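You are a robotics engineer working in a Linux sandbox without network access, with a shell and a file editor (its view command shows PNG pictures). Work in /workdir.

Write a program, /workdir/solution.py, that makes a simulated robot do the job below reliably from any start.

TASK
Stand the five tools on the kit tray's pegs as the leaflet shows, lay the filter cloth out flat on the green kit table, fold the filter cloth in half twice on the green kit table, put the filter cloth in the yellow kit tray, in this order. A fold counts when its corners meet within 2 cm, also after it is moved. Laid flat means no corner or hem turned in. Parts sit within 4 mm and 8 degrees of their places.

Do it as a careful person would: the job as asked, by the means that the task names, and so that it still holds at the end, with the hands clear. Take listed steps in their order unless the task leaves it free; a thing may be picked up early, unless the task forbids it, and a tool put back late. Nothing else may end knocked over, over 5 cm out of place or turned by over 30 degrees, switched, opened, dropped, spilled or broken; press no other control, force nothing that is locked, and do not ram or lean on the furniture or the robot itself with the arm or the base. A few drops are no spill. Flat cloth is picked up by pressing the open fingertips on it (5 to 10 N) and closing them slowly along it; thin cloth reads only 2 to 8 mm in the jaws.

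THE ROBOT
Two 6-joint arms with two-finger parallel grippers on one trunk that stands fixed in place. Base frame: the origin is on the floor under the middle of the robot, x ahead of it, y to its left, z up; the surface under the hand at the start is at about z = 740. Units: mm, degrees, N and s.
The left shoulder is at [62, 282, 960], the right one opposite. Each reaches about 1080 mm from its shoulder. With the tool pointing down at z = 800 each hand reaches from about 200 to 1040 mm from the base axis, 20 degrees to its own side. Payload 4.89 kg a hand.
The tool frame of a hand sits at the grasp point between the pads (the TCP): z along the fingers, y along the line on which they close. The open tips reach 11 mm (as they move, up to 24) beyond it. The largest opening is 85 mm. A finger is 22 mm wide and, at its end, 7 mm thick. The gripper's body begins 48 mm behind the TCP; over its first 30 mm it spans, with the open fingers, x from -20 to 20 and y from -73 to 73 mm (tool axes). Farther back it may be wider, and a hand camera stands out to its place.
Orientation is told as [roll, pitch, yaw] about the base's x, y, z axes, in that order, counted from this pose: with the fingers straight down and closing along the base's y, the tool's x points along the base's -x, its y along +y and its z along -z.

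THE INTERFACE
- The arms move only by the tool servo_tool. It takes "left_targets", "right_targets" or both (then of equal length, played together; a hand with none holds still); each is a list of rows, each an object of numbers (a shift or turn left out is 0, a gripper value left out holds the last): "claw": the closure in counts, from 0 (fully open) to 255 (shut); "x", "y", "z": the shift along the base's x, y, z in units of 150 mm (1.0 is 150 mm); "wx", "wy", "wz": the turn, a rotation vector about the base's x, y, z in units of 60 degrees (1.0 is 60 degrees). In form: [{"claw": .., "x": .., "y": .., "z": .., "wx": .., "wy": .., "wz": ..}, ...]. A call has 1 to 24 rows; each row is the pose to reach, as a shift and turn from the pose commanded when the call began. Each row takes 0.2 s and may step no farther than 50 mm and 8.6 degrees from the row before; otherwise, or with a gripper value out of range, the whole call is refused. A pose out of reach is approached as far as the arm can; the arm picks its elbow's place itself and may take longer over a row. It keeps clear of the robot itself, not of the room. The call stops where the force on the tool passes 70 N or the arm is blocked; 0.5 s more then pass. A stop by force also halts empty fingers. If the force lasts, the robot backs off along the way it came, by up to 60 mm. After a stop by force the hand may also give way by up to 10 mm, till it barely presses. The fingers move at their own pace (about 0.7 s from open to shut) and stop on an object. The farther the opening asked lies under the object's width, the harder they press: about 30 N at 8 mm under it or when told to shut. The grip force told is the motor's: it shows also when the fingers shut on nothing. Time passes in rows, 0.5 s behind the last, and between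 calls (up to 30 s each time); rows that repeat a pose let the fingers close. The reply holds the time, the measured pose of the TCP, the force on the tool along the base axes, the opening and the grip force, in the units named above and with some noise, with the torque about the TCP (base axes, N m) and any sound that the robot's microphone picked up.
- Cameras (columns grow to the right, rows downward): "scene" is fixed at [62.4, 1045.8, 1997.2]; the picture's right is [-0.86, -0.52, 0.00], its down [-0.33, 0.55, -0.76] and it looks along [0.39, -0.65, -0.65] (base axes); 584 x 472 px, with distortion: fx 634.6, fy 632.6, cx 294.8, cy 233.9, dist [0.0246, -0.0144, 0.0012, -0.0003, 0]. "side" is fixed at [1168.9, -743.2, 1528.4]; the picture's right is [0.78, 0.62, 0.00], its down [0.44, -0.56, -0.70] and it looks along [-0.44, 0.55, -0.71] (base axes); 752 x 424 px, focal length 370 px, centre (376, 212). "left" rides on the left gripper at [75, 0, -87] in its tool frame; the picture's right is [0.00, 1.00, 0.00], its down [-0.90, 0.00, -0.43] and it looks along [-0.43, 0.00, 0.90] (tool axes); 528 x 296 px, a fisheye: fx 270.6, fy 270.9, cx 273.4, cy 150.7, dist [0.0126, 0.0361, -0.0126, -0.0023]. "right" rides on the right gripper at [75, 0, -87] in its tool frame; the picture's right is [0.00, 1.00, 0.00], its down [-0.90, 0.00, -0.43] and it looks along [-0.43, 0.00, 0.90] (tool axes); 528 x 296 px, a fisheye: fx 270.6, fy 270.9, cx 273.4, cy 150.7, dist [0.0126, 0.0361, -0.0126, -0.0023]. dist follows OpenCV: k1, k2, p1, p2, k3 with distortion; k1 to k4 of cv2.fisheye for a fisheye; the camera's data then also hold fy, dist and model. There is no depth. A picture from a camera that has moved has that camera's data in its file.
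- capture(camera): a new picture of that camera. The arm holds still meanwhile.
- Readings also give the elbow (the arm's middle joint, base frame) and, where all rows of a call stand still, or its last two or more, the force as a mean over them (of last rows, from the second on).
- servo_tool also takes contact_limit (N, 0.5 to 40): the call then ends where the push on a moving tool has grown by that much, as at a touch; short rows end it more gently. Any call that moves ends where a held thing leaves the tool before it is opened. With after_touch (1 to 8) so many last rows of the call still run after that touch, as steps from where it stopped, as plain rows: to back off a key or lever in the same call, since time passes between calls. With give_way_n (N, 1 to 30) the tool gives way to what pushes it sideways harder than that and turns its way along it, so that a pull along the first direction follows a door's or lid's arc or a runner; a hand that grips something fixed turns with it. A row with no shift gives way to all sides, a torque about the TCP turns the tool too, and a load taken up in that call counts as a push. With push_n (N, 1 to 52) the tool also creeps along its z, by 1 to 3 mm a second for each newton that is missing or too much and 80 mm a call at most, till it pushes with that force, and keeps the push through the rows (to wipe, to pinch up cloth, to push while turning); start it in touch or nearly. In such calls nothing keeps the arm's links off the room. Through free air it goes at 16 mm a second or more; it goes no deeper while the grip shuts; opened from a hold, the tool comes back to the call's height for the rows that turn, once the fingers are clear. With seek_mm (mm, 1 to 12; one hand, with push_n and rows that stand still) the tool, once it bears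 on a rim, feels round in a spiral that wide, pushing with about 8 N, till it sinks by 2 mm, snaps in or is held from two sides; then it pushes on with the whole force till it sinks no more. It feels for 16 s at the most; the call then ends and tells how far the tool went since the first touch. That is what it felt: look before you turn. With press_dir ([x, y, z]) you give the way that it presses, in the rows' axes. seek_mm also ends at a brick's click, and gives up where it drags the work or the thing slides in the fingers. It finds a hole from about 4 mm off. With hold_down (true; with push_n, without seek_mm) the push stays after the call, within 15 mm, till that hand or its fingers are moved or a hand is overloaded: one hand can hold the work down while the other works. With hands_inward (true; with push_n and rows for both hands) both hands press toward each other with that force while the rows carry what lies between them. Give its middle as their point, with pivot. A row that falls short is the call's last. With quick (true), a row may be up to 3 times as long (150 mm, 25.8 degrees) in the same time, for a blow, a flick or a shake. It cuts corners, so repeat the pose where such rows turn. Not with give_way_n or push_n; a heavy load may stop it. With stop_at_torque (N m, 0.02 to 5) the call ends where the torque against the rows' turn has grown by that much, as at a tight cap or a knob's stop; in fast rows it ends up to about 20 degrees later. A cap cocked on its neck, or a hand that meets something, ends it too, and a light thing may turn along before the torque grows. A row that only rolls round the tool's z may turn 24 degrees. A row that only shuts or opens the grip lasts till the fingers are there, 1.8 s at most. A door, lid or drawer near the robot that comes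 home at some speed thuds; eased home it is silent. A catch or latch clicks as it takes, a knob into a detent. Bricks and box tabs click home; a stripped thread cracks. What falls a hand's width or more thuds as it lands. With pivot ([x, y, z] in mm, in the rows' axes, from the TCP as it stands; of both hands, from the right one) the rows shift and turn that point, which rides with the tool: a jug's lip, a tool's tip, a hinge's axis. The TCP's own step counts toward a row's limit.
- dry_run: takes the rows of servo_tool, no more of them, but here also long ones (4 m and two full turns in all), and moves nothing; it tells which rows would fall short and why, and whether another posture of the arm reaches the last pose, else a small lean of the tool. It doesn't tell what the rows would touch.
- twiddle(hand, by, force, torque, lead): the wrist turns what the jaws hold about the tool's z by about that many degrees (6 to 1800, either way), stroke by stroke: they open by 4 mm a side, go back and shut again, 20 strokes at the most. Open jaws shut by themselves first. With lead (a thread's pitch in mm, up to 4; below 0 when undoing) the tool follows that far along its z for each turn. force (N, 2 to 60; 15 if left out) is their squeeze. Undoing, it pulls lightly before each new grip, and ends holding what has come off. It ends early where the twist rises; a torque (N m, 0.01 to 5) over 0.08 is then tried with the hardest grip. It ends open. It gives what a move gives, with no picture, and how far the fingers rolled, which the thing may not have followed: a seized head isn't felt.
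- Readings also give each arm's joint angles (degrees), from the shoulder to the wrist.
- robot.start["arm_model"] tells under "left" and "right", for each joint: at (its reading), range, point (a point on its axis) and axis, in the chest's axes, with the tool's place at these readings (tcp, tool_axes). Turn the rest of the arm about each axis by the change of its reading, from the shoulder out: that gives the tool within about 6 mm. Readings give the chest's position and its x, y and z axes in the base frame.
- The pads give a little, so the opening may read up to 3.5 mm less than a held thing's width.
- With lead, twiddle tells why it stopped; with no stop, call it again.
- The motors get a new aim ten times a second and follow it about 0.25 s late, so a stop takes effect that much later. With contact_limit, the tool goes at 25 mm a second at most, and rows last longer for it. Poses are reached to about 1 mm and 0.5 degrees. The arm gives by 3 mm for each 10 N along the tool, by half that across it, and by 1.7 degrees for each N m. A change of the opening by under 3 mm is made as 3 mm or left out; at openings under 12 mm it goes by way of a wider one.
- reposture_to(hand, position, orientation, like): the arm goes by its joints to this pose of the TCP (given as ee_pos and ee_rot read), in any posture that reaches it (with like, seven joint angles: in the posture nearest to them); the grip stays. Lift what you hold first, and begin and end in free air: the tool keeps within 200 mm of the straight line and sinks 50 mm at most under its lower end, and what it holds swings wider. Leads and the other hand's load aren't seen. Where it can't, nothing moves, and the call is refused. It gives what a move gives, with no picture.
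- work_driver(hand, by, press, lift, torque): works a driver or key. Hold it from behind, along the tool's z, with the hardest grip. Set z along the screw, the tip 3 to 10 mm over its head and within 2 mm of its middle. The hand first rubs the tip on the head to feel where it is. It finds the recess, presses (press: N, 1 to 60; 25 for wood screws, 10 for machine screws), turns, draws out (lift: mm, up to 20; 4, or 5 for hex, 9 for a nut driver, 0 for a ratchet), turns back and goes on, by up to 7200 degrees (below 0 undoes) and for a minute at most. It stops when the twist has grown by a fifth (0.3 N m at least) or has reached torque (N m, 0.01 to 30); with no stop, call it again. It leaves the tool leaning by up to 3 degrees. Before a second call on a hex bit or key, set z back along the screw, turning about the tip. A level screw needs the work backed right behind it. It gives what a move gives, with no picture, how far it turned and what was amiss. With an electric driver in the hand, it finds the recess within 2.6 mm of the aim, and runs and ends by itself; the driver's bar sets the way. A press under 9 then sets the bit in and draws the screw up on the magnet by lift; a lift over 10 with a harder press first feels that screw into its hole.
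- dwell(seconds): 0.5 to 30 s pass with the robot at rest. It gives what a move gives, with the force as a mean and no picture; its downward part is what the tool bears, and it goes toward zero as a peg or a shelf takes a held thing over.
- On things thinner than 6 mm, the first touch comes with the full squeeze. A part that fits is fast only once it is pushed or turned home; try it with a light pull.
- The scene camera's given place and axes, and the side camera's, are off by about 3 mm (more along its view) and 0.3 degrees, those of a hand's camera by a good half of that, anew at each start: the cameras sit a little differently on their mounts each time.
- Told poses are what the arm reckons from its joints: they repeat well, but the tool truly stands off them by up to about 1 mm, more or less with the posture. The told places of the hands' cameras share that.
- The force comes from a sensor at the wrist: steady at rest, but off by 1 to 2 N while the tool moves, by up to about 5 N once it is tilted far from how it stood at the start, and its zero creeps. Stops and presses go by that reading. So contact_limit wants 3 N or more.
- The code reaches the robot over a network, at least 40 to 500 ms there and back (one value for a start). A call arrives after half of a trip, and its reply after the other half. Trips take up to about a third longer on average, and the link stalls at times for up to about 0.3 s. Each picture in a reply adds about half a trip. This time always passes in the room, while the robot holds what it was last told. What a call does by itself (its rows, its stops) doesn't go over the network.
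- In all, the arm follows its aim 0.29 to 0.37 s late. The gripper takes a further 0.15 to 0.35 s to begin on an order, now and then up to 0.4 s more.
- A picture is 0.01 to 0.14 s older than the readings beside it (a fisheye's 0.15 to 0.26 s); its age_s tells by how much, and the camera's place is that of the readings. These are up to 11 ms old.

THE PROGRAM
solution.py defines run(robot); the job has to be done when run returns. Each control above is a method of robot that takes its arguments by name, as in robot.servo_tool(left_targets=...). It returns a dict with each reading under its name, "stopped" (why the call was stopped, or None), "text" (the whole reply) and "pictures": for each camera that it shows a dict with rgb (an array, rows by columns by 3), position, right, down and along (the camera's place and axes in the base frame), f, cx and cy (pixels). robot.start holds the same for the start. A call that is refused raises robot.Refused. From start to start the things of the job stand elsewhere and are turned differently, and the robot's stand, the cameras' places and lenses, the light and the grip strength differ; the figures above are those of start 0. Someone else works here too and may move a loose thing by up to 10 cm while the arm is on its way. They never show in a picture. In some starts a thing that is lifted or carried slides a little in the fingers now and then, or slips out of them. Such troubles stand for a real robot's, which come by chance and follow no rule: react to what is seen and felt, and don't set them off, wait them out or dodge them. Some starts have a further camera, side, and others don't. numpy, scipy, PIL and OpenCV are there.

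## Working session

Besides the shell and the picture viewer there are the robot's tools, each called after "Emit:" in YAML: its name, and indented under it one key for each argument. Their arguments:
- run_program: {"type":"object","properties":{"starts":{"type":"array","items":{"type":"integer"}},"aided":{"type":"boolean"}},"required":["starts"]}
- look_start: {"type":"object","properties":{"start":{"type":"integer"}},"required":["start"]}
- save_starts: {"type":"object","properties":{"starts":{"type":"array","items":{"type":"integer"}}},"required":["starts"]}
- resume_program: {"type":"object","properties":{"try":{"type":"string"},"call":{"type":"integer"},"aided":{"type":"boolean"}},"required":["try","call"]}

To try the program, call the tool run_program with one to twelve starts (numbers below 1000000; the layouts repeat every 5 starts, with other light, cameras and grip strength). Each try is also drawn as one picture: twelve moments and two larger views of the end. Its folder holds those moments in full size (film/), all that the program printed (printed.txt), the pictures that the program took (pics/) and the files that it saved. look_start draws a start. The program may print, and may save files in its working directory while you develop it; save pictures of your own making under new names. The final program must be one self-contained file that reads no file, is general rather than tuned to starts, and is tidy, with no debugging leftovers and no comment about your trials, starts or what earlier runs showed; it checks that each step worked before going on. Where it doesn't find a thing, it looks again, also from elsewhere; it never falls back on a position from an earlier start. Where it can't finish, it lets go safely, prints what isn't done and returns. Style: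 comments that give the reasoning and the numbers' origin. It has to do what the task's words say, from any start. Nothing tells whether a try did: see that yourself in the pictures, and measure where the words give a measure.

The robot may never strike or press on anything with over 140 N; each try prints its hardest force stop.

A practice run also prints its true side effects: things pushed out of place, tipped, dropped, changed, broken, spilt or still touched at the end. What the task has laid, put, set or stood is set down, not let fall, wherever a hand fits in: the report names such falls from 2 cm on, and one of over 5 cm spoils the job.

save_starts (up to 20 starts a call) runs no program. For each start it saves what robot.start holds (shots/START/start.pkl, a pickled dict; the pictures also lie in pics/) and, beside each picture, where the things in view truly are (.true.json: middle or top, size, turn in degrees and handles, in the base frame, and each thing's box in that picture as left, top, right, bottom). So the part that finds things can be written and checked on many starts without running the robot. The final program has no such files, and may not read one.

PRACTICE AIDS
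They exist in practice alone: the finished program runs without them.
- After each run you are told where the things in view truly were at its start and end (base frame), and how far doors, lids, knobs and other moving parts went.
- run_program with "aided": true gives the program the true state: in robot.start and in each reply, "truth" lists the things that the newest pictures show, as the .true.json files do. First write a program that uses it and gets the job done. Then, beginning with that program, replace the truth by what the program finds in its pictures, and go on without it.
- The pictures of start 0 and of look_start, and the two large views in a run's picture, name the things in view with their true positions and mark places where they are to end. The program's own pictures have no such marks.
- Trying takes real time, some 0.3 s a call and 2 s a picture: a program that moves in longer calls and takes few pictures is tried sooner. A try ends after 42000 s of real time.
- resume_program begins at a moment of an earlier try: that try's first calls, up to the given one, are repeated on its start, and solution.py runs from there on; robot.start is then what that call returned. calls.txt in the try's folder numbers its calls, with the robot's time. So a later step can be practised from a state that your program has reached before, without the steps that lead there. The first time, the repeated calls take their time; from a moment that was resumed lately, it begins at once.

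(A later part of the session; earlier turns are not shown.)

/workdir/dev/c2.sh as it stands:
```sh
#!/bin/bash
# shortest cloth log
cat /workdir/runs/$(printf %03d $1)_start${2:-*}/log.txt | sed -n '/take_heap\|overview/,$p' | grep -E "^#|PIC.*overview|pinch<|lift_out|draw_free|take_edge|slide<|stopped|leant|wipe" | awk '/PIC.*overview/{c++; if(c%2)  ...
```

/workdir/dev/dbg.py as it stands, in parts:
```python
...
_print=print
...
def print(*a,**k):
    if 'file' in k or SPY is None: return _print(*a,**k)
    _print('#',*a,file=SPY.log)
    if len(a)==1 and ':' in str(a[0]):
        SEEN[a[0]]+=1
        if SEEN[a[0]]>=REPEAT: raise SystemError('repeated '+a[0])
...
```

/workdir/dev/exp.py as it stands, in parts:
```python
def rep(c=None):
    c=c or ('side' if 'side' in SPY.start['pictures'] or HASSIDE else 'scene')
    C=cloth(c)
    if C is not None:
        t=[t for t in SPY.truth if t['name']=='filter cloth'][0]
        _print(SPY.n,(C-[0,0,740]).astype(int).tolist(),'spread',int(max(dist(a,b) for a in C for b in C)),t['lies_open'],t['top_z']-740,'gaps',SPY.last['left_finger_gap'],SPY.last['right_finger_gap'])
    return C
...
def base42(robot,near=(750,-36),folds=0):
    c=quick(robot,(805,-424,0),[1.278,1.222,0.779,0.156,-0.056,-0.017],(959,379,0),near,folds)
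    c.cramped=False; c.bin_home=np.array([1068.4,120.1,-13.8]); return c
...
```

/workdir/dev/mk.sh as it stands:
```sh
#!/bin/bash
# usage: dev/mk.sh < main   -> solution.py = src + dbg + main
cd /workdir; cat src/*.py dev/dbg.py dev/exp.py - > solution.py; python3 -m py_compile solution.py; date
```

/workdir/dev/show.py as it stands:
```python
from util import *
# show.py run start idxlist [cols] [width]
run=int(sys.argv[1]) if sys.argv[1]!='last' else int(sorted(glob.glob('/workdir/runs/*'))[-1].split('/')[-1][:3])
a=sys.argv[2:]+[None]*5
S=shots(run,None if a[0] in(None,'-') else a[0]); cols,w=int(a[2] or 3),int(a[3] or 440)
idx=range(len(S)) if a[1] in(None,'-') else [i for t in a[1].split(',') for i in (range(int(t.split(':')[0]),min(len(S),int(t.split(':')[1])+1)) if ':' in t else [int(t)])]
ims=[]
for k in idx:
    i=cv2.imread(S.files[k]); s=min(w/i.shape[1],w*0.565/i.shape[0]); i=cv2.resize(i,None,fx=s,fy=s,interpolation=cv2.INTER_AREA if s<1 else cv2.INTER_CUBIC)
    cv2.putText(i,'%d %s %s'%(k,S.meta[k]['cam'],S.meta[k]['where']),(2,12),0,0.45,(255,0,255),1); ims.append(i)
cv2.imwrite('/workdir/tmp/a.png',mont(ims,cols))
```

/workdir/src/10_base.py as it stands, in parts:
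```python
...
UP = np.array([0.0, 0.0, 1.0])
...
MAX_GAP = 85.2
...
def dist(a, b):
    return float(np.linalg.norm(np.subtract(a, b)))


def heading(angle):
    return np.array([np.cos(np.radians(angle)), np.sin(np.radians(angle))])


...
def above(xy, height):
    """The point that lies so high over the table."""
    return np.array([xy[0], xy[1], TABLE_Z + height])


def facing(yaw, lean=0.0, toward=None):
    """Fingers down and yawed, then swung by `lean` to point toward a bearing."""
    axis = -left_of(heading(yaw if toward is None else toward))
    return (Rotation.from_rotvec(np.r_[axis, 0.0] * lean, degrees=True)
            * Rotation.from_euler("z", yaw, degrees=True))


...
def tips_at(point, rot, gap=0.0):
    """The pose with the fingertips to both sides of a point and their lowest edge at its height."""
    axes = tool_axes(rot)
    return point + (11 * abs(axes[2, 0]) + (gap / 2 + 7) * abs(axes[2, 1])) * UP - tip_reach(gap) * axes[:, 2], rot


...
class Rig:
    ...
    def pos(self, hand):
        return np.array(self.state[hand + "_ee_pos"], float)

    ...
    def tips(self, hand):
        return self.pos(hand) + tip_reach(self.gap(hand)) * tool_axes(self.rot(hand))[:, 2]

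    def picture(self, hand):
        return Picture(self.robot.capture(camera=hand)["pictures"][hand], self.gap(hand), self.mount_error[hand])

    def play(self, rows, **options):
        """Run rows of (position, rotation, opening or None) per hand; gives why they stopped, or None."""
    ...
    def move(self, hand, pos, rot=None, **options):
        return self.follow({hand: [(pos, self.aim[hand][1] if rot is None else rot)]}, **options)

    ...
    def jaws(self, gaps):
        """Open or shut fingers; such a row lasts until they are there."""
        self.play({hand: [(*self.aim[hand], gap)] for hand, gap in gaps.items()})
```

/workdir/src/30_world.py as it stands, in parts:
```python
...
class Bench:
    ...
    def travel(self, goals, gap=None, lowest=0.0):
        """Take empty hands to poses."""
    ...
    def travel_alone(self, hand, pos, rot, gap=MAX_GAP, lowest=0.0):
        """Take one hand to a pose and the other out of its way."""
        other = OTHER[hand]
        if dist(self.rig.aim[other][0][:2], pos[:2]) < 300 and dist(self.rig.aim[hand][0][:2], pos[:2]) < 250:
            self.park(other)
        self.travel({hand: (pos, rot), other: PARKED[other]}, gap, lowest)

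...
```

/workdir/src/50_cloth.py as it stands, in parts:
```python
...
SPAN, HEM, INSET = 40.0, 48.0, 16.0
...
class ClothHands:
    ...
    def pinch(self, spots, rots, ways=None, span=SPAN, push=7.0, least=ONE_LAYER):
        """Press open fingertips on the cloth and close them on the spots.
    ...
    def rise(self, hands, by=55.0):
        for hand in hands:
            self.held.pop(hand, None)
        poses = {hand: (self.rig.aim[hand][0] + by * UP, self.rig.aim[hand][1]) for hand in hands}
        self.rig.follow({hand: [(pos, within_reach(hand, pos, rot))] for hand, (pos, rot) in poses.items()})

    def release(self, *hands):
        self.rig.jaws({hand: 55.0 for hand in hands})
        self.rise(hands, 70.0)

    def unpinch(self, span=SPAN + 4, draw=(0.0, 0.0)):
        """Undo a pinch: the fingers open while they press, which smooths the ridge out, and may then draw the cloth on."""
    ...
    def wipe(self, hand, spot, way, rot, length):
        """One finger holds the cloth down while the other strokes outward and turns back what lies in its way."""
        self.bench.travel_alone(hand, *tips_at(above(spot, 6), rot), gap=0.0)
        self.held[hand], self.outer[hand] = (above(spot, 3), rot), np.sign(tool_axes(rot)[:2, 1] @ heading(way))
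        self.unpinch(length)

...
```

```bash
cd /workdir; ls runs | tail -30
```

```text
017_start0
018_start0
019_start0
020_start0
021_start0
022_start0
023_start0
024_start5
025_start5
026_start5
027_start5
028_start5
029_start6
030_start6
031_start6
032_start6
033_start7
034_start7
035_start7
036_start7
037_start7
038_start7
039_start7
040_start7
041_start8
042_start9
043_start9
044_start9
045_start9
046_start9
```

```bash
cd /workdir && for r in 044 045 046; do echo == $r; head -c 1500 runs/${r}_start9/printed.txt; ls runs/${r}_start9/pics | grep png | tr '\n' ' '; done; cat dev/show.py; cat dev/dbg.py
```

```text
== 044
21 [[965, 119, 1], [712, 188, 10], [629, -54, 3], [905, -135, 5]] spread 377 0.85 20.0 gaps 44.1 0.0
31 [[969, 138, 1], [700, 216, 9], [615, -26, 3], [891, -114, 4]] spread 390 0.87 11.0 gaps 63.5 85.1
237_right.png 239_right.png 241_right.png 243_right.png 244_left.png 256_right.png 258_right.png 259_scene.png 261_left.png 263_left.png 265_left.png 270_scene.png 272_left.png 274_left.png == 045
1 [[880, 209, 1], [946, 144, 1], [991, 259, 51], [870, 377, 8]] spread 245 0.2 72.0 gaps 23.9 85.1
5 [[880, 209, 1], [945, 143, 1], [991, 259, 51], [870, 377, 8]] spread 245 0.2 72.0 gaps 0.0 85.1
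press 25 [945. 143. 741.] diag 245.82514110643768 sides 92.63368717696602 134.43213901444847
11 [[880, 209, 1], [945, 141, 2], [990, 259, 50], [870, 377, 8]] spread 247 0.2 72.0 gaps 0.0 85.1
drag in [945. 141. 742.] diag 247.70345173210646 sides 94.0744386111339 135.10366390294527
Traceback (most recent call last):
  File "solution.py", line 2220, in run
    rub(k-55*out,np.linspace(0,110,12),10)
    ~~~^^^^^^^^^^^^^^^^^^^^^^^^^^^^^^^^^^^
  File "solution.py", line 2213, in rub
    pose=tips_at(above(at,14),rot); b.travel({'left':pose},0.0)
                                    ~~~~~~~~^^^^^^^^^^^^^^^^^^^
  File "solution.py", line 691, in travel
    raise Trouble(stopped)
<run_path>.Trouble: the left hand fell short
028_scene.png 032_scene.png 034_left.png 039_scene.png 041_left.png == 046
1 [[965, 119, 1], [712, 188, 10], [629, -54, 3], [905, -135, 5]] spread 377 0.85 20.0 gaps 44.1 0.0
5 [[965, 119, 1], [713, 188, 8], [629, -54, 3], [905, -135, 5]] spread 377 0.85 20.0 gaps 0.0 0.0
press 25 [713. 188. 748.] diag 375.7685457831722 sides 261.36947029062134 256.21280217818935
12 [[966, 119, 1], [715, 185, 8], [629, -54, 3], [905, -135, 5]] spread 378 0.85 20.0 gaps 0.0 0.0
drag in [715. 185. 748.] diag 372.16797282947385 sides 259.62665502602 254.0511759468946
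21 [[882, 202, 1], [680, 259, 25], [632, 60, 3], [882, -63, 5]] spread 380 0.64 57.0 gaps 0.0 0.0
Traceback (most recent call last):
  File "solution.py", line 2221, in run
    rig.play({'right':[(rig.pos('right')+r*UP,pose[1],None) for r in (30,60)]}); k=look('stroke out')
                                                                                   ~~~~^^^^^^^^^^^^^^
  File "solution.py", line 2209, in look
    C=rep(); closeup(c,C[1],(-60,),'left'); p=[t for t in SPY.truth if t['name']=='filter cloth'][0]
             ~~~~~~~^^^^^^^^^^^^^^^^^^^^^^
  File "solution.py", line 2204, in closeup
    pos=above(p+35*heading(yaw),h+15); c.bench.travel_alone(hand,pos,within_reach(hand,pos,facing(yaw))); c.rig.picture(hand)
# show.py run start idxlist [cols] [width]
run=int(sys.argv[1]) if sys.argv[1]!='last' else int(sorted(glob.glob('/workdir/runs/*'))[-1].split('/')[-1][:3])
a=sys.argv[2:]+[None]*5
S=shots(run,None if a[0] in(None,'-') else a[0]); cols,w=int(a[2] or 3),int(a[3] or 440)
idx=range(len(S)) if a[1] in(None,'-') else [i for t in a[1].split(',') for i in (range(int(t.split(':')[0]),min(len(S),int(t.split(':')[1])+1)) if ':' in t else [int(t)])]
ims=[]
for k in idx:
    i=cv2.imread(S.files[k]); s=min(w/i.shape[1],w*0.565/i.shape[0]); i=cv2.resize(i,None,fx=s,fy=s,interpolation=cv2.INTER_AREA if s<1 else cv2.INTER_CUBIC)
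    cv2.putText(i,'%d %s %s'%(k,S.meta[k]['cam'],S.meta[k]['where']),(2,12),0,0.45,(255,0,255),1); ims.append(i)
cv2.imwrite('/workdir/tmp/a.png',mont(ims,cols))

import time, pickle
T0=time.time()
class Spy:
    def __init__(s,r): s.r=r; s.start=r.start; s.Refused=r.Refused; s.log=open('log.txt','w',buffering=1); s.last=r.start; s.meta=[]; s.rig=None; s.n=0
    def where(s):
        import sys
        f=sys._getframe(2); n=[]
        while f and f.f_code.co_name!='run':
            if f.f_code.co_name not in('play','follow','move','shift','picture','<listcomp>','travel','travel_alone'): n.append(f.f_code.co_name)
            if isinstance(f.f_locals.get('self'),Rig): s.rig=f.f_locals['self']
            f=f.f_back
        return '<'.join(n[:2])
    def servo_tool(s,**k):
        if time.time()-T0>LIMIT: raise SystemError('dev time limit')
        r=s.last=s.r.servo_tool(**k); s.n+=1
        t=' '.join('%s %s %s F%s g%.1f/%.0f'%(h[0].upper(),np.round(np.subtract(r[h+'_ee_pos'],[0,0,740]),1).tolist(),np.round(r[h+'_ee_rot']).astype(int).tolist(),np.round(r[h+'_contact_force']).astype(int).tolist(),r[h+'_finger_gap'],r[h+'_grasp_force']) for h in HANDS if h+'_targets' in k).replace(', ',',')
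        extra=[l.replace('the force on the tool changed by as much as was asked','TOUCH').split('; the commanded')[0][:150] for l in r['text'].split('\n') if not l.startswith(('left_','right_','chest','time_s','left joints','right joints'))]
        print(s.n,'t%.0f/%d'%(r['time_s'],time.time()-T0),s.where(),t,*extra,file=s.log)
        return r
    def capture(s,camera):
        r=s.r.capture(camera=camera); s.n+=1; w=s.where()
        tr=r.get('truth'); tr=tr['things'] if isinstance(tr,dict) else tr
        s.truth=tr; c=[t for t in tr or [] if t['name']=='filter cloth']
        s.meta.append(dict(n=s.n,cam=camera,where=w,gap=s.last.get(camera+'_finger_gap'),truth=tr,state={k:v for k,v in s.last.items() if k.endswith(('ee_pos','ee_rot','gap','time_s'))},mount=s.rig.mount_error.get(camera) if s.rig else None))
        pickle.dump(s.meta,open('meta.pkl','wb'))
        print(s.n,'PIC',len(s.meta)-1,camera,w,*([str((np.array(c[0]['own_corners'])-[0,0,740]).astype(int).tolist()).replace(' ',''),c[0]['lies_open'],c[0]['top_z']-740] if c and SHOWCLOTH else []),file=s.log)
        return r
    def __getattr__(s,n): return getattr(s.r,n)
SHOWCLOTH=True
LIMIT=1200
_print=print
SPY=None
def print(*a,**k):
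    if 'file' in k or SPY is None: return _print(*a,**k)
    _print('#',*a,file=SPY.log)
    if len(a)==1 and ':' in str(a[0]):
        SEEN[a[0]]+=1
        if SEEN[a[0]]>=REPEAT: raise SystemError('repeated '+a[0])
SEEN=collections.Counter(); REPEAT=3
def setup(robot,tray,mount,survey=True):
    rig=Rig(spy(robot)); bench=Bench(rig); bench.tray.place=np.array(tray,float); bench.gauged=True
    rig.mount_error['right']=np.array(mount,float)
    if survey: bench.survey()
    return rig,bench
def spy(robot):
    global SPY,T0; T0=time.time()
    np.set_printoptions(precision=1,suppress=True,linewidth=200)
    SPY=Spy(robot); return SPY
def cloth(c='side'):
    SPY.capture(camera=c)
    for t in SPY.truth or []:
        if t['name']=='filter cloth': return np.array(t['own_corners'])
```

```bash
cd /workdir && python3 - <<'E'
import cv2,numpy as np
ims=[]
for f in ['044_start9/pics/261_left.png','044_start9/pics/263_left.png','044_start9/pics/265_left.png','044_start9/pics/272_left.png','044_start9/pics/274_left.png','046_start9/pics/268_left.png']:
    i=cv2.imread('runs/'+f); i=i[40:220,170:380]
    g=cv2.resize(i,None,fx=2.2,fy=2.2,interpolation=cv2.INTER_CUBIC)
    l=cv2.cvtColor(g,cv2.COLOR_BGR2LAB); l[...,0]=cv2.createCLAHE(3,(3,3)).apply(l[...,0]); ims.append(cv2.cvtColor(l,cv2.COLOR_LAB2BGR))
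cv2.imwrite('tmp/a.png',np.vstack([np.hstack(ims[:3]),np.hstack(ims[3:])]))
E
dev/c2.sh 42 9 | tail -32; dev/c2.sh 44 9 | head -20
```

```text
215 t432/1663 slide<draw_in L [925.7,94.6,25.7] [4,-1,-90] g0.0/26 R [929.4,-143.4,26.7] [0,0,-90] g0.0/20
221 PIC 57 right  [[933,125,2],[703,118,10],[696,-136,3],[977,-163,1]] 0.79 19.0
# folds 0 excess [-45.7 -26.5] fill 1.007 flaws [467, 79, 753, 101] [826.2 -25.9  90.1]
# plans (798, [973, -178], [693, -180], 1, 0, 293.0) (888, [693, -180], [973, -178], -1, 180, 293.0) (1657, [693, 128], [692, -180], -1, 180, None) (1701, [958, 130]
# left corner [ 693.  -180.9] -134 78 -> [ 691.  -180.9] -134 110
# right corner [ 973.  -178.8] -44 321 -> [ 973.  -180.8] -44 238
226 t455/1803 pinch<take_corners L [705.0,-134.9,26.4] [0,-4,0] g8.4/5 R [954.4,-132.0,28.3] [0,-8,0] g4.6/20
# filter cloth: the arms would touch each other
227 t457/1839 unpinch<recover L [704.7,-155.5,23.8] [0,-4,0] g44.8/1 R [954.0,-153.0,25.3] [0,-8,0] g44.5/0
238 PIC 65 right  [[939,113,1],[711,113,10],[693,-145,4],[978,-165,1]] 0.77 16.0
# folds 0 excess [-44.2 -27.8] fill 1.002 flaws [470, 46, 858, 68] [828.6 -33.8  88.5]
# plans (957, [969, -187], [692, -184], 1, 0, 293.0) (1047, [692, -184], [969, -187], -1, 180, 293.0) (1493, [967, 118], [956, -184], 1, 0, 293.0) (1584, [701, 123],
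# left corner [ 692.9 -184.8] -135 42 -> [ 690.9 -184.8] -135 26
# right corner [ 969.2 -187.6] -45 384 -> [ 969.  -185.3] -45 287
243 t486/1997 pinch<take_corners L [706.4,-137.5,26.6] [0,-4,-1] g6.1/25 R [952.2,-138.4,27.3] [0,-4,0] g4.9/21
# filter cloth: the arms would touch each other
244 t489/2035 unpinch<recover L [706.4,-158.5,24.5] [0,-4,-1] g44.5/0 R [951.8,-160.8,24.7] [0,-4,-1] g44.1/0
255 PIC 73 right  [[939,112,1],[710,110,10],[695,-150,4],[977,-175,1]] 0.78 15.0
# folds 0 excess [-45.5 -27.8] fill 1.000 flaws [520, 46, 559, 98] [828.  -34.6  88.8]
# plans (879, [963, -186], [693, -189], 1, 0, 293.0) (969, [693, -189], [963, -186], -1, 180, 293.0) (1479, [967, 117], [953, -186], 1, 0, 293.0) (1611, [700, 121], 
# left corner [ 693.1 -189. ] -134 36 -> [ 691.1 -189. ] -134 27
# right corner [ 963.2 -186.8] -44 381 -> [ 968.2 -185.8] -41 386
260 t517/2168 pinch<take_corners L [705.8,-142.2,26.8] [0,-4,0] g5.7/26 R [946.6,-139.7,27.5] [0,-4,0] g7.6/10
# filter cloth: the arms would touch each other
261 t520/2200 unpinch<recover L [705.9,-162.7,24.1] [0,-4,0] g44.5/0 R [945.9,-160.8,25.3] [0,-4,0] g44.5/0
272 PIC 81 right  [[935,111,1],[706,104,10],[696,-155,4],[977,-180,7]] 0.78 15.0
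# folds 0 excess [-43.2 -27.2] fill 1.003 flaws [550, 82, 562, 70] [827.1 -39.5  89.4]
# plans (994, [963, -195], [692, -192], 1, 0, 293.0) (1084, [692, -192], [963, -195], -1, 180, 293.0) (1657, [696, 115], [693, -193], -1, 180, None) (1669, [962, 118
# left corner [ 692.9 -192.9] -135 77 -> [ 690.9 -192.9] -135 22
# right corner [ 963.3 -195.6] -45 436 -> [ 970.8 -193.4] -45 374
277 t552/2365 pinch<take_corners L [705.1,-145.8,26.7] [0,-4,0] g6.1/18 R [946.4,-147.6,27.4] [0,-4,-1] g6.1/21
# filter cloth: the arms would touch each other
4 PIC 1 right overview [[873,108,1],[667,108,2],[706,-207,11],[836,-167,4]] 0.64 30.0
# plans (1151, [872, 107], [833, -197], 1, 0, None) (1500, [635, 113], [873, 107], 1, 0, None) (1590, [873, 107], [635, 113], -1, 180, None) (1669, [873, 106], [833,
# right corner [ 833.1 -197.2] -54 127 -> [ 830.9 -197.2] -54 91
# left corner [873.  107.4] 42 66 -> [874.2 110.9] 42 61
9 t406/74 pinch<take_corners L [827.2,100.2,26.7] [0,-8,-92] g2.3/33 R [785.7,-185.0,28.1] [1,28,-99] g4.9/7
11 t411/121 stretch<lay_open L [702.1,123.1,347.1] [0,-8,-84] g2.3/33 R [702.8,-183.7,347.2] [0,28,-91] g1.9/24 stopped in row 5 (right hand): TOUCH
14 t420/215 unpinch<settle L [902.9,123.0,24.6] [0,-8,-84] g44.8/0 R [902.2,-181.8,24.4] [0,28,-91] g44.8/1
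20 PIC 5 right overview [[965,119,1],[712,188,10],[629,-54,3],[905,-135,5]] 0.85 20.0
# Tip(point=([700. , 199.3]), way=(119.11988067626953), flaw=(559.807691733344))
28 t447/300 wipe L [732.9,139.2,30.0] [0,0,-151] g0.0/26
29 t451/325 unpinch<wipe L [718.1,167.3,19.1] [0,0,-151] g63.8/1
```

View /workdir/tmp/a.png

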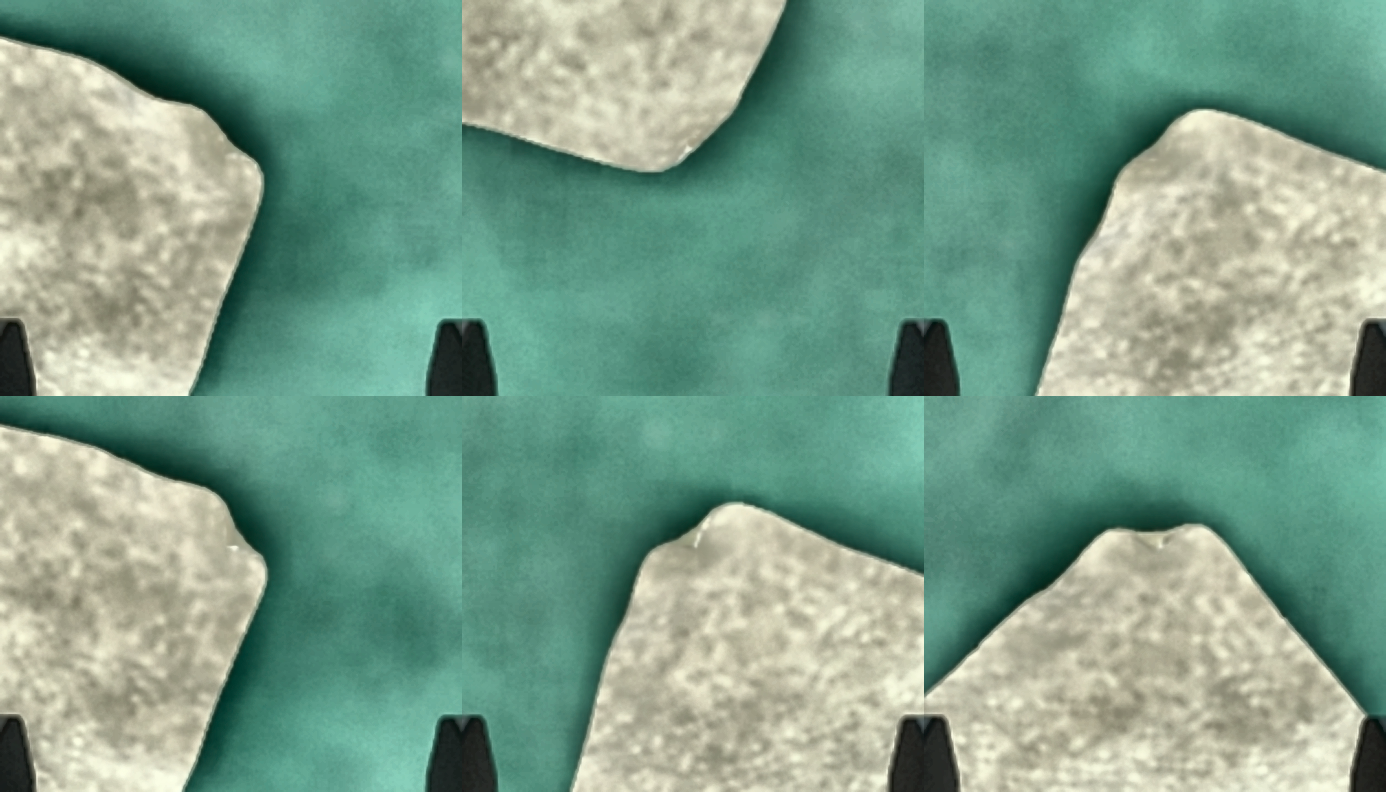

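```bash
cd /workdir && dev/mk.sh <<'E'
LIMIT=900
def run(robot):
    c=base42(robot,(790,20)); rig,b,H=c.rig,c.bench,c.hands
    out=heading(119)
    def low(yaws):
        k=rep()[1][:2]
        for yaw in yaws:
            b.travel_alone('left',*tips_at(above(k+35*heading(yaw),16),facing(yaw,32),MAX_GAP)); rig.picture('left')
        return k
    k=low((119,29,-61))
    rot=facing(29)
    b.travel({'left':tips_at(above(k-32*out,4),rot)},0.0)
    rig.move('left',*tips_at(above(k+6*out,3),rot),speed=30,contact_limit=6); rep(); rig.picture('left')
    rig.play({'left':[(*rig.aim['left'],None)]*6},push_n=7.0,press_dir=[0,0,-1]); rep()
    H.rise(['left']); k=low((29,))
E
```

```text
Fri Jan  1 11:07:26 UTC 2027
```

Emit:
resume_program:
  try: "044_start9"
  call: 219
  aided: true

```text
start 9: the program ran to its end; ended at 452 s after 17 calls; force stops 0; side effects: wk bin was pushed out of place; picture: runs/047_start9/film.png
truly, at the start (base frame, mm): crevice tool middle [817.0, 353.0, 807.0], turned -112.0 degrees; blower cone middle [734.0, 161.0, 792.0], turned -83.0 degrees; dusting brush middle [802.0, 238.0, 778.0], turned -73.0 degrees; stepped adaptor middle [644.0, 212.0, 781.0], turned -99.0 degrees; upholstery tool middle [746.0, 78.0, 777.0], turned -112.0 degrees; filter cloth middle [935.0, 259.0, 762.0], its own corners [[880.0, 209.0, 741.0], [946.0, 144.0, 741.0], [991.0, 259.0, 791.0], [870.0, 377.0, 748.0]], 20% lying open; green kit table top [965.0, -100.0, 740.0], turned -90.0 degrees; yellow kit tray top [762.0, -425.0, 744.0], turned -90.0 degrees; kit tray middle [805.0, -425.0, 755.0], turned -90.0 degrees
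truly, at the end (base frame, mm): crevice tool middle [919.0, -325.0, 811.0], turned -90.0 degrees; blower cone middle [918.0, -368.0, 796.0], turned -48.0 degrees; dusting brush middle [919.0, -422.0, 782.0], turned -40.0 degrees; stepped adaptor middle [918.0, -477.0, 785.0], turned 28.0 degrees; upholstery tool middle [918.0, -522.0, 781.0], turned -89.0 degrees; filter cloth middle [788.0, 11.0, 742.0], its own corners [[973.0, 128.0, 741.0], [705.0, 204.0, 749.0], [622.0, -39.0, 743.0], [898.0, -124.0, 744.0]], 87% lying open; green kit table top [965.0, -100.0, 740.0], turned -90.0 degrees; yellow kit tray top [763.0, -424.0, 744.0], turned -90.0 degrees; cloth bin middle [959.0, 377.0, 762.0], turned -90.0 degrees; kit tray middle [806.0, -424.0, 755.0], turned -90.0 degrees
1 [[965, 119, 1], [712, 188, 10], [629, -54, 3], [905, -135, 5]] spread 377 0.85 20.0 gaps 44.1 0.0
10 [[973, 128, 1], [703, 205, 9], [622, -39, 3], [898, -124, 4]] spread 388 0.87 11.0 gaps 0.0 85.1
13 [[973, 128, 1], [704, 205, 9], [622, -39, 3], [898, -124, 4]] spread 388 0.87 11.0 gaps 0.0 85.1
15 [[973, 128, 1], [705, 204, 9], [622, -39, 3], [898, -124, 4]] spread 388 0.87 11.0 gaps 0.0 85.1
```

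```bash
cd /workdir; cat runs/047_start9/log.txt | cut -c1-150; python3 - <<'E'
import cv2,numpy as np,glob
ims=[]
for f in sorted(glob.glob('runs/047_start9/pics/*left.png'))[-5:]:
    print(f)
    i=cv2.imread(f); i=i[20:220,150:400]
    g=cv2.resize(i,None,fx=2,fy=2,interpolation=cv2.INTER_CUBIC)
    l=cv2.cvtColor(g,cv2.COLOR_BGR2LAB); l[...,0]=cv2.createCLAHE(3,(3,3)).apply(l[...,0]); ims.append(cv2.cvtColor(l,cv2.COLOR_LAB2BGR))
ims+= [ims[0]*0]*(6-len(ims))
cv2.imwrite('tmp/a.png',np.vstack([np.hstack(ims[:3]),np.hstack(ims[3:])]))
E
```

```text
1 PIC 0 scene cloth<rep [[965,119,1],[712,188,10],[629,-54,3],[905,-135,5]] 0.85 20.0
2 t434/11 low L [697.7,213.7,30.8] [0,-32,119] F[0,0,0] g85.1/0 R [599.9,-520.4,249.8] [0,0,0] F[0,0,0] g85.1/0
3 PIC 1 left low [[965,119,1],[712,188,10],[629,-54,3],[905,-135,5]] 0.85 20.0
4 t437/23 low L [737.3,202.6,31.8] [0,-32,29] F[1,0,-1] g85.1/0
5 PIC 2 left low [[965,119,1],[712,188,10],[629,-54,3],[905,-135,5]] 0.85 20.0
6 t441/35 low L [726.2,162.7,30.9] [0,-32,-61] F[-1,1,0] g85.1/0
7 PIC 3 left low [[965,119,1],[712,188,10],[629,-54,3],[905,-135,5]] 0.85 20.0
8 t445/48  L [727.7,160.0,28.2] [0,0,29] F[-2,0,1] g0.0/27
9 t447/67  L [709.1,193.0,27.0] [0,0,29] F[0,0,-1] g0.0/27
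10 PIC 4 scene cloth<rep [[973,128,1],[703,205,9],[622,-39,3],[898,-124,4]] 0.87 11.0
11 PIC 5 left  [[973,128,1],[703,205,9],[622,-39,3],[898,-124,4]] 0.87 11.0
12 t449/93  L [710.0,193.6,25.6] [0,0,29] F[0,-1,6] g0.0/26
13 PIC 6 scene cloth<rep [[973,128,1],[704,205,9],[622,-39,3],[898,-124,4]] 0.87 11.0
14 t450/105 rise L [709.4,193.4,76.3] [0,0,29] F[0,0,0] g0.0/27
15 PIC 7 scene cloth<rep [[973,128,1],[705,204,9],[622,-39,3],[898,-124,4]] 0.87 11.0
16 t452/112 low L [730.8,218.0,31.5] [0,-32,29] F[1,0,-1] g84.7/0
17 PIC 8 left low [[973,128,1],[705,204,9],[622,-39,3],[898,-124,4]] 0.87 11.0
runs/047_start9/pics/264_left.png
runs/047_start9/pics/266_left.png
runs/047_start9/pics/268_left.png
runs/047_start9/pics/272_left.png
runs/047_start9/pics/278_left.png
```

View /workdir/tmp/a.png

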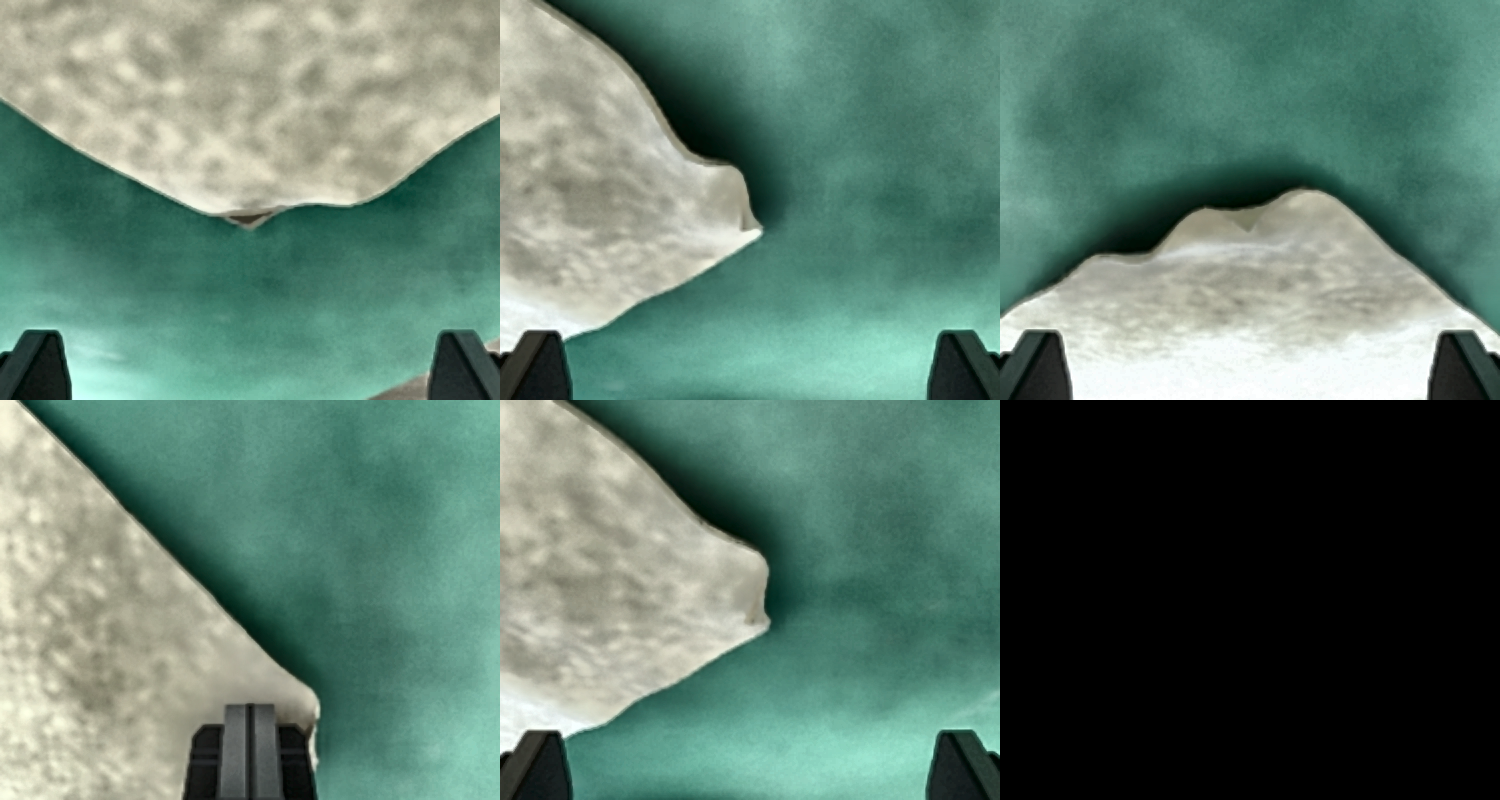

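```bash
cd /workdir && dev/mk.sh <<'E'
LIMIT=1200
def run(robot):
    c=base42(robot,(790,20)); rig,b,H=c.rig,c.bench,c.hands
    out=heading(119)
    def low(name):
        C=rep(); k=C[1][:2]; _print(name,C[1],'side',dist(C[0],C[1]))
        b.travel({'left':tips_at(above(k-35*out,16),facing(-61,32),MAX_GAP)},MAX_GAP); rig.picture('left')
        if C[1][2]<745: raise SystemExit
        return k,C
    C=rep(); k=C[1][:2]
    H.wipe('left',k-10*out,29,facing(-61),40.0); k,C=low('spread')
    rot=facing(29)
    def hold():
        spot=k-250*heading(126); pose=tips_at(above(spot,12),facing(0),40); b.travel({'right':pose},40.0)
        rig.play({'right':[(*pose,None)]*5},push_n=7.0,press_dir=[0,0,-1],hold_down=True)
    def unhold():
        rig.play({'right':[(rig.pos('right')+r*UP,facing(0),None) for r in (30,60)]})
    b.travel({'left':tips_at(above(k-25*out,4),rot)},0.0); hold()
    rig.move('left',*tips_at(above(k+35*out,2.5),rot),speed=30,contact_limit=5); rep(); rig.picture('left')
    H.rise(['left']); unhold(); k,C=low('held sweep')
    b.travel({'left':tips_at(above(k,2),rot,26)},26.0); hold(); rig.jaws({'left':0.0}); rep(); rig.picture('left')
    rig.move('left',*tips_at(above(k+30*out,25),rot),speed=20,contact_limit=5); rep(); rig.picture('left')
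    rig.move('left',*tips_at(above(rig.tips('left'),4),rot)); H.release('left'); unhold(); k,C=low('tip pull')
    b.travel({'left':tips_at(above(k-20*out,45),rot,SPAN)},SPAN)
    H.pinch({'left':k-44*out},{'left':rot},{'left':119}); rep(); rig.picture('left'); H.unpinch(56); k,C=low('pinch')
E
```

```text
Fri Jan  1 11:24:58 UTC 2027
```

Emit:
resume_program:
  try: "044_start9"
  call: 219
  aided: true

```text
start 9: the program ran to its end; ended at 490 s after 44 calls; force stops 0; side effects: wk bin was pushed out of place; picture: runs/048_start9/film.png
truly, at the start (base frame, mm): crevice tool middle [817.0, 353.0, 807.0], turned -112.0 degrees; blower cone middle [734.0, 161.0, 792.0], turned -83.0 degrees; dusting brush middle [802.0, 238.0, 778.0], turned -73.0 degrees; stepped adaptor middle [644.0, 212.0, 781.0], turned -99.0 degrees; upholstery tool middle [746.0, 78.0, 777.0], turned -112.0 degrees; filter cloth middle [935.0, 259.0, 762.0], its own corners [[880.0, 209.0, 741.0], [946.0, 144.0, 741.0], [991.0, 259.0, 791.0], [870.0, 377.0, 748.0]], 20% lying open; green kit table top [965.0, -100.0, 740.0], turned -90.0 degrees; yellow kit tray top [762.0, -425.0, 744.0], turned -90.0 degrees; kit tray middle [805.0, -425.0, 755.0], turned -90.0 degrees
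truly, at the end (base frame, mm): crevice tool middle [919.0, -325.0, 811.0], turned -90.0 degrees; blower cone middle [918.0, -368.0, 796.0], turned -48.0 degrees; dusting brush middle [919.0, -422.0, 782.0], turned -40.0 degrees; stepped adaptor middle [918.0, -477.0, 785.0], turned 28.0 degrees; upholstery tool middle [918.0, -522.0, 781.0], turned -89.0 degrees; filter cloth middle [787.0, 48.0, 742.0], its own corners [[982.0, 151.0, 741.0], [714.0, 255.0, 744.0], [618.0, 13.0, 743.0], [885.0, -95.0, 744.0]], 87% lying open; green kit table top [965.0, -100.0, 740.0], turned -90.0 degrees; yellow kit tray top [763.0, -424.0, 744.0], turned -90.0 degrees; cloth bin middle [959.0, 377.0, 762.0], turned -90.0 degrees; kit tray middle [806.0, -424.0, 755.0], turned -90.0 degrees
1 [[965, 119, 1], [712, 188, 10], [629, -54, 3], [905, -135, 5]] spread 377 0.85 20.0 gaps 44.1 0.0
5 [[986, 112, 1], [743, 207, 8], [630, -22, 3], [896, -136, 4]] spread 380 0.86 17.0 gaps 39.9 0.0
spread [743. 207. 748.] side 261.0038313895028
12 [[987, 111, 1], [735, 219, 9], [629, -22, 3], [896, -136, 4]] spread 389 0.86 17.0 gaps 0.0 39.9
16 [[987, 111, 1], [735, 219, 9], [629, -22, 3], [896, -136, 4]] spread 389 0.86 17.0 gaps 0.0 39.9
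held sweep [735. 219. 749.] side 274.2845238069403
23 [[994, 114, 1], [735, 220, 11], [627, -15, 3], [892, -129, 4]] spread 389 0.87 11.0 gaps 1.1 39.9
26 [[983, 146, 1], [721, 246, 34], [619, 8, 3], [887, -100, 4]] spread 389 0.87 34.0 gaps 1.1 39.9
32 [[983, 146, 1], [718, 246, 11], [619, 8, 3], [887, -100, 4]] spread 389 0.87 11.0 gaps 54.7 39.9
tip pull [718. 246. 751.] side 283.41665441536776
38 [[982, 150, 1], [738, 213, 0], [618, 13, 3], [885, -95, 4]] spread 388 0.83 11.0 gaps 2.3 39.9
42 [[982, 151, 1], [714, 255, 4], [618, 13, 3], [885, -95, 4]] spread 389 0.87 11.0 gaps 55.5 39.9
pinch [714. 255. 744.] side 287.48739102785015
```

```bash
cd /workdir && cat runs/048_start9/log.txt | grep -v PIC | cut -c1-130; python3 - <<'E'
import cv2,numpy as np,glob
ims=[]
for f in sorted(glob.glob('runs/048_start9/pics/*left.png'))[-8:]:
    i=cv2.imread(f); i=i[30:210,180:370]
    g=cv2.resize(i,None,fx=1.8,fy=1.8,interpolation=cv2.INTER_CUBIC)
    l=cv2.cvtColor(g,cv2.COLOR_BGR2LAB); l[...,0]=cv2.createCLAHE(3,(3,3)).apply(l[...,0]); ims.append(cv2.cvtColor(l,cv2.COLOR_LAB2BGR))
cv2.imwrite('tmp/a.png',np.vstack([np.hstack(ims[:4]),np.hstack(ims[4:])]))
E
```

```text
2 t433/16 wipe L [716.6,178.8,30.4] [0,0,-61] F[0,0,0] g0.0/24 R [599.5,-520.3,249.8] [0,0,0] F[0,0,0] g0.0/27
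3 t436/45 unpinch<wipe L [734.5,188.9,24.2] [0,0,-61] F[-1,0,4] g40.3/0
4 t437/51 rise<unpinch L [734.7,189.7,77.1] [0,0,-61] F[0,0,-1] g39.9/0
6 t439/57 low L [757.2,181.3,31.5] [0,-32,-61] F[-1,1,1] g85.1/0
8 t442/75  L [754.7,184.5,28.2] [0,0,29] F[0,0,0] g0.0/23
9 t446/100 hold R [888.1,3.6,46.1] [1,-2,0] F[0,0,0] g39.9/0 right hand out of reach, approached as far as the arm can: row 15 (ro
10 t447/103 hold R [887.9,3.4,42.7] [1,-1,0] F[0,0,0] g39.9/0 right hand out of reach, approached as far as the arm can: row 1 (ro
11 t450/121  L [726.4,237.1,26.1] [0,0,29] F[0,0,0] g0.0/24
14 t452/131 rise L [725.8,237.3,80.8] [0,0,29] F[0,0,0] g0.0/23
15 t452/135 unhold R [887.8,3.1,29.5] [1,-1,0] F[0,0,0] g39.9/0 right hand out of reach, approached as far as the arm can: row 1 (
17 t456/147 low L [748.5,192.9,31.5] [0,-32,-61] F[-1,2,-1] g85.1/0
19 t459/162  L [734.3,218.3,25.9] [0,0,29] F[0,0,0] g25.5/0
20 t461/172 hold R [880.5,16.8,45.8] [1,-1,0] F[0,0,0] g39.9/0 right hand out of reach, approached as far as the arm can: row 4 (r
21 t462/180 hold R [880.2,15.9,40.6] [0,-1,0] F[0,0,0] g39.9/0 right hand out of reach, approached as far as the arm can: row 1 (r
22 t463/195 jaws L [734.3,218.5,25.8] [0,0,29] F[0,0,0] g1.1/32
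25 t466/229  L [720.1,244.9,49.0] [0,0,29] F[0,0,0] g1.1/32
28 t467/242  L [720.3,244.8,28.2] [0,0,29] F[-1,0,0] g1.1/33
29 t469/255 jaws<release L [720.3,244.8,27.7] [0,0,29] F[0,0,0] g54.7/0
30 t470/263 rise<release L [720.2,245.0,98.0] [0,0,29] F[-1,0,-1] g54.7/0
31 t471/271 unhold R [879.9,15.7,28.9] [0,-1,0] F[0,0,0] g39.9/0 right hand out of reach, approached as far as the arm can: row 1 
33 t474/285 low L [731.7,219.6,31.2] [0,-32,-61] F[-1,1,0] g84.7/0
35 t478/300  L [727.9,228.1,67.0] [0,0,29] F[0,0,0] g39.9/0
36 t479/304 pinch L [729.6,225.2,29.5] [0,0,29] F[0,0,0] g39.9/0
37 t482/323 pinch L [740.0,207.6,25.3] [0,0,29] F[-2,1,8] g2.3/28
40 t485/345 unpinch L [724.9,231.2,21.0] [0,0,29] F[0,-1,4] g55.9/0
41 t486/348 rise<unpinch L [725.5,232.1,74.3] [0,0,29] F[0,0,0] g55.5/0
43 t489/358 low L [727.7,229.0,30.6] [0,-32,-61] F[0,2,-1] g85.1/0
```

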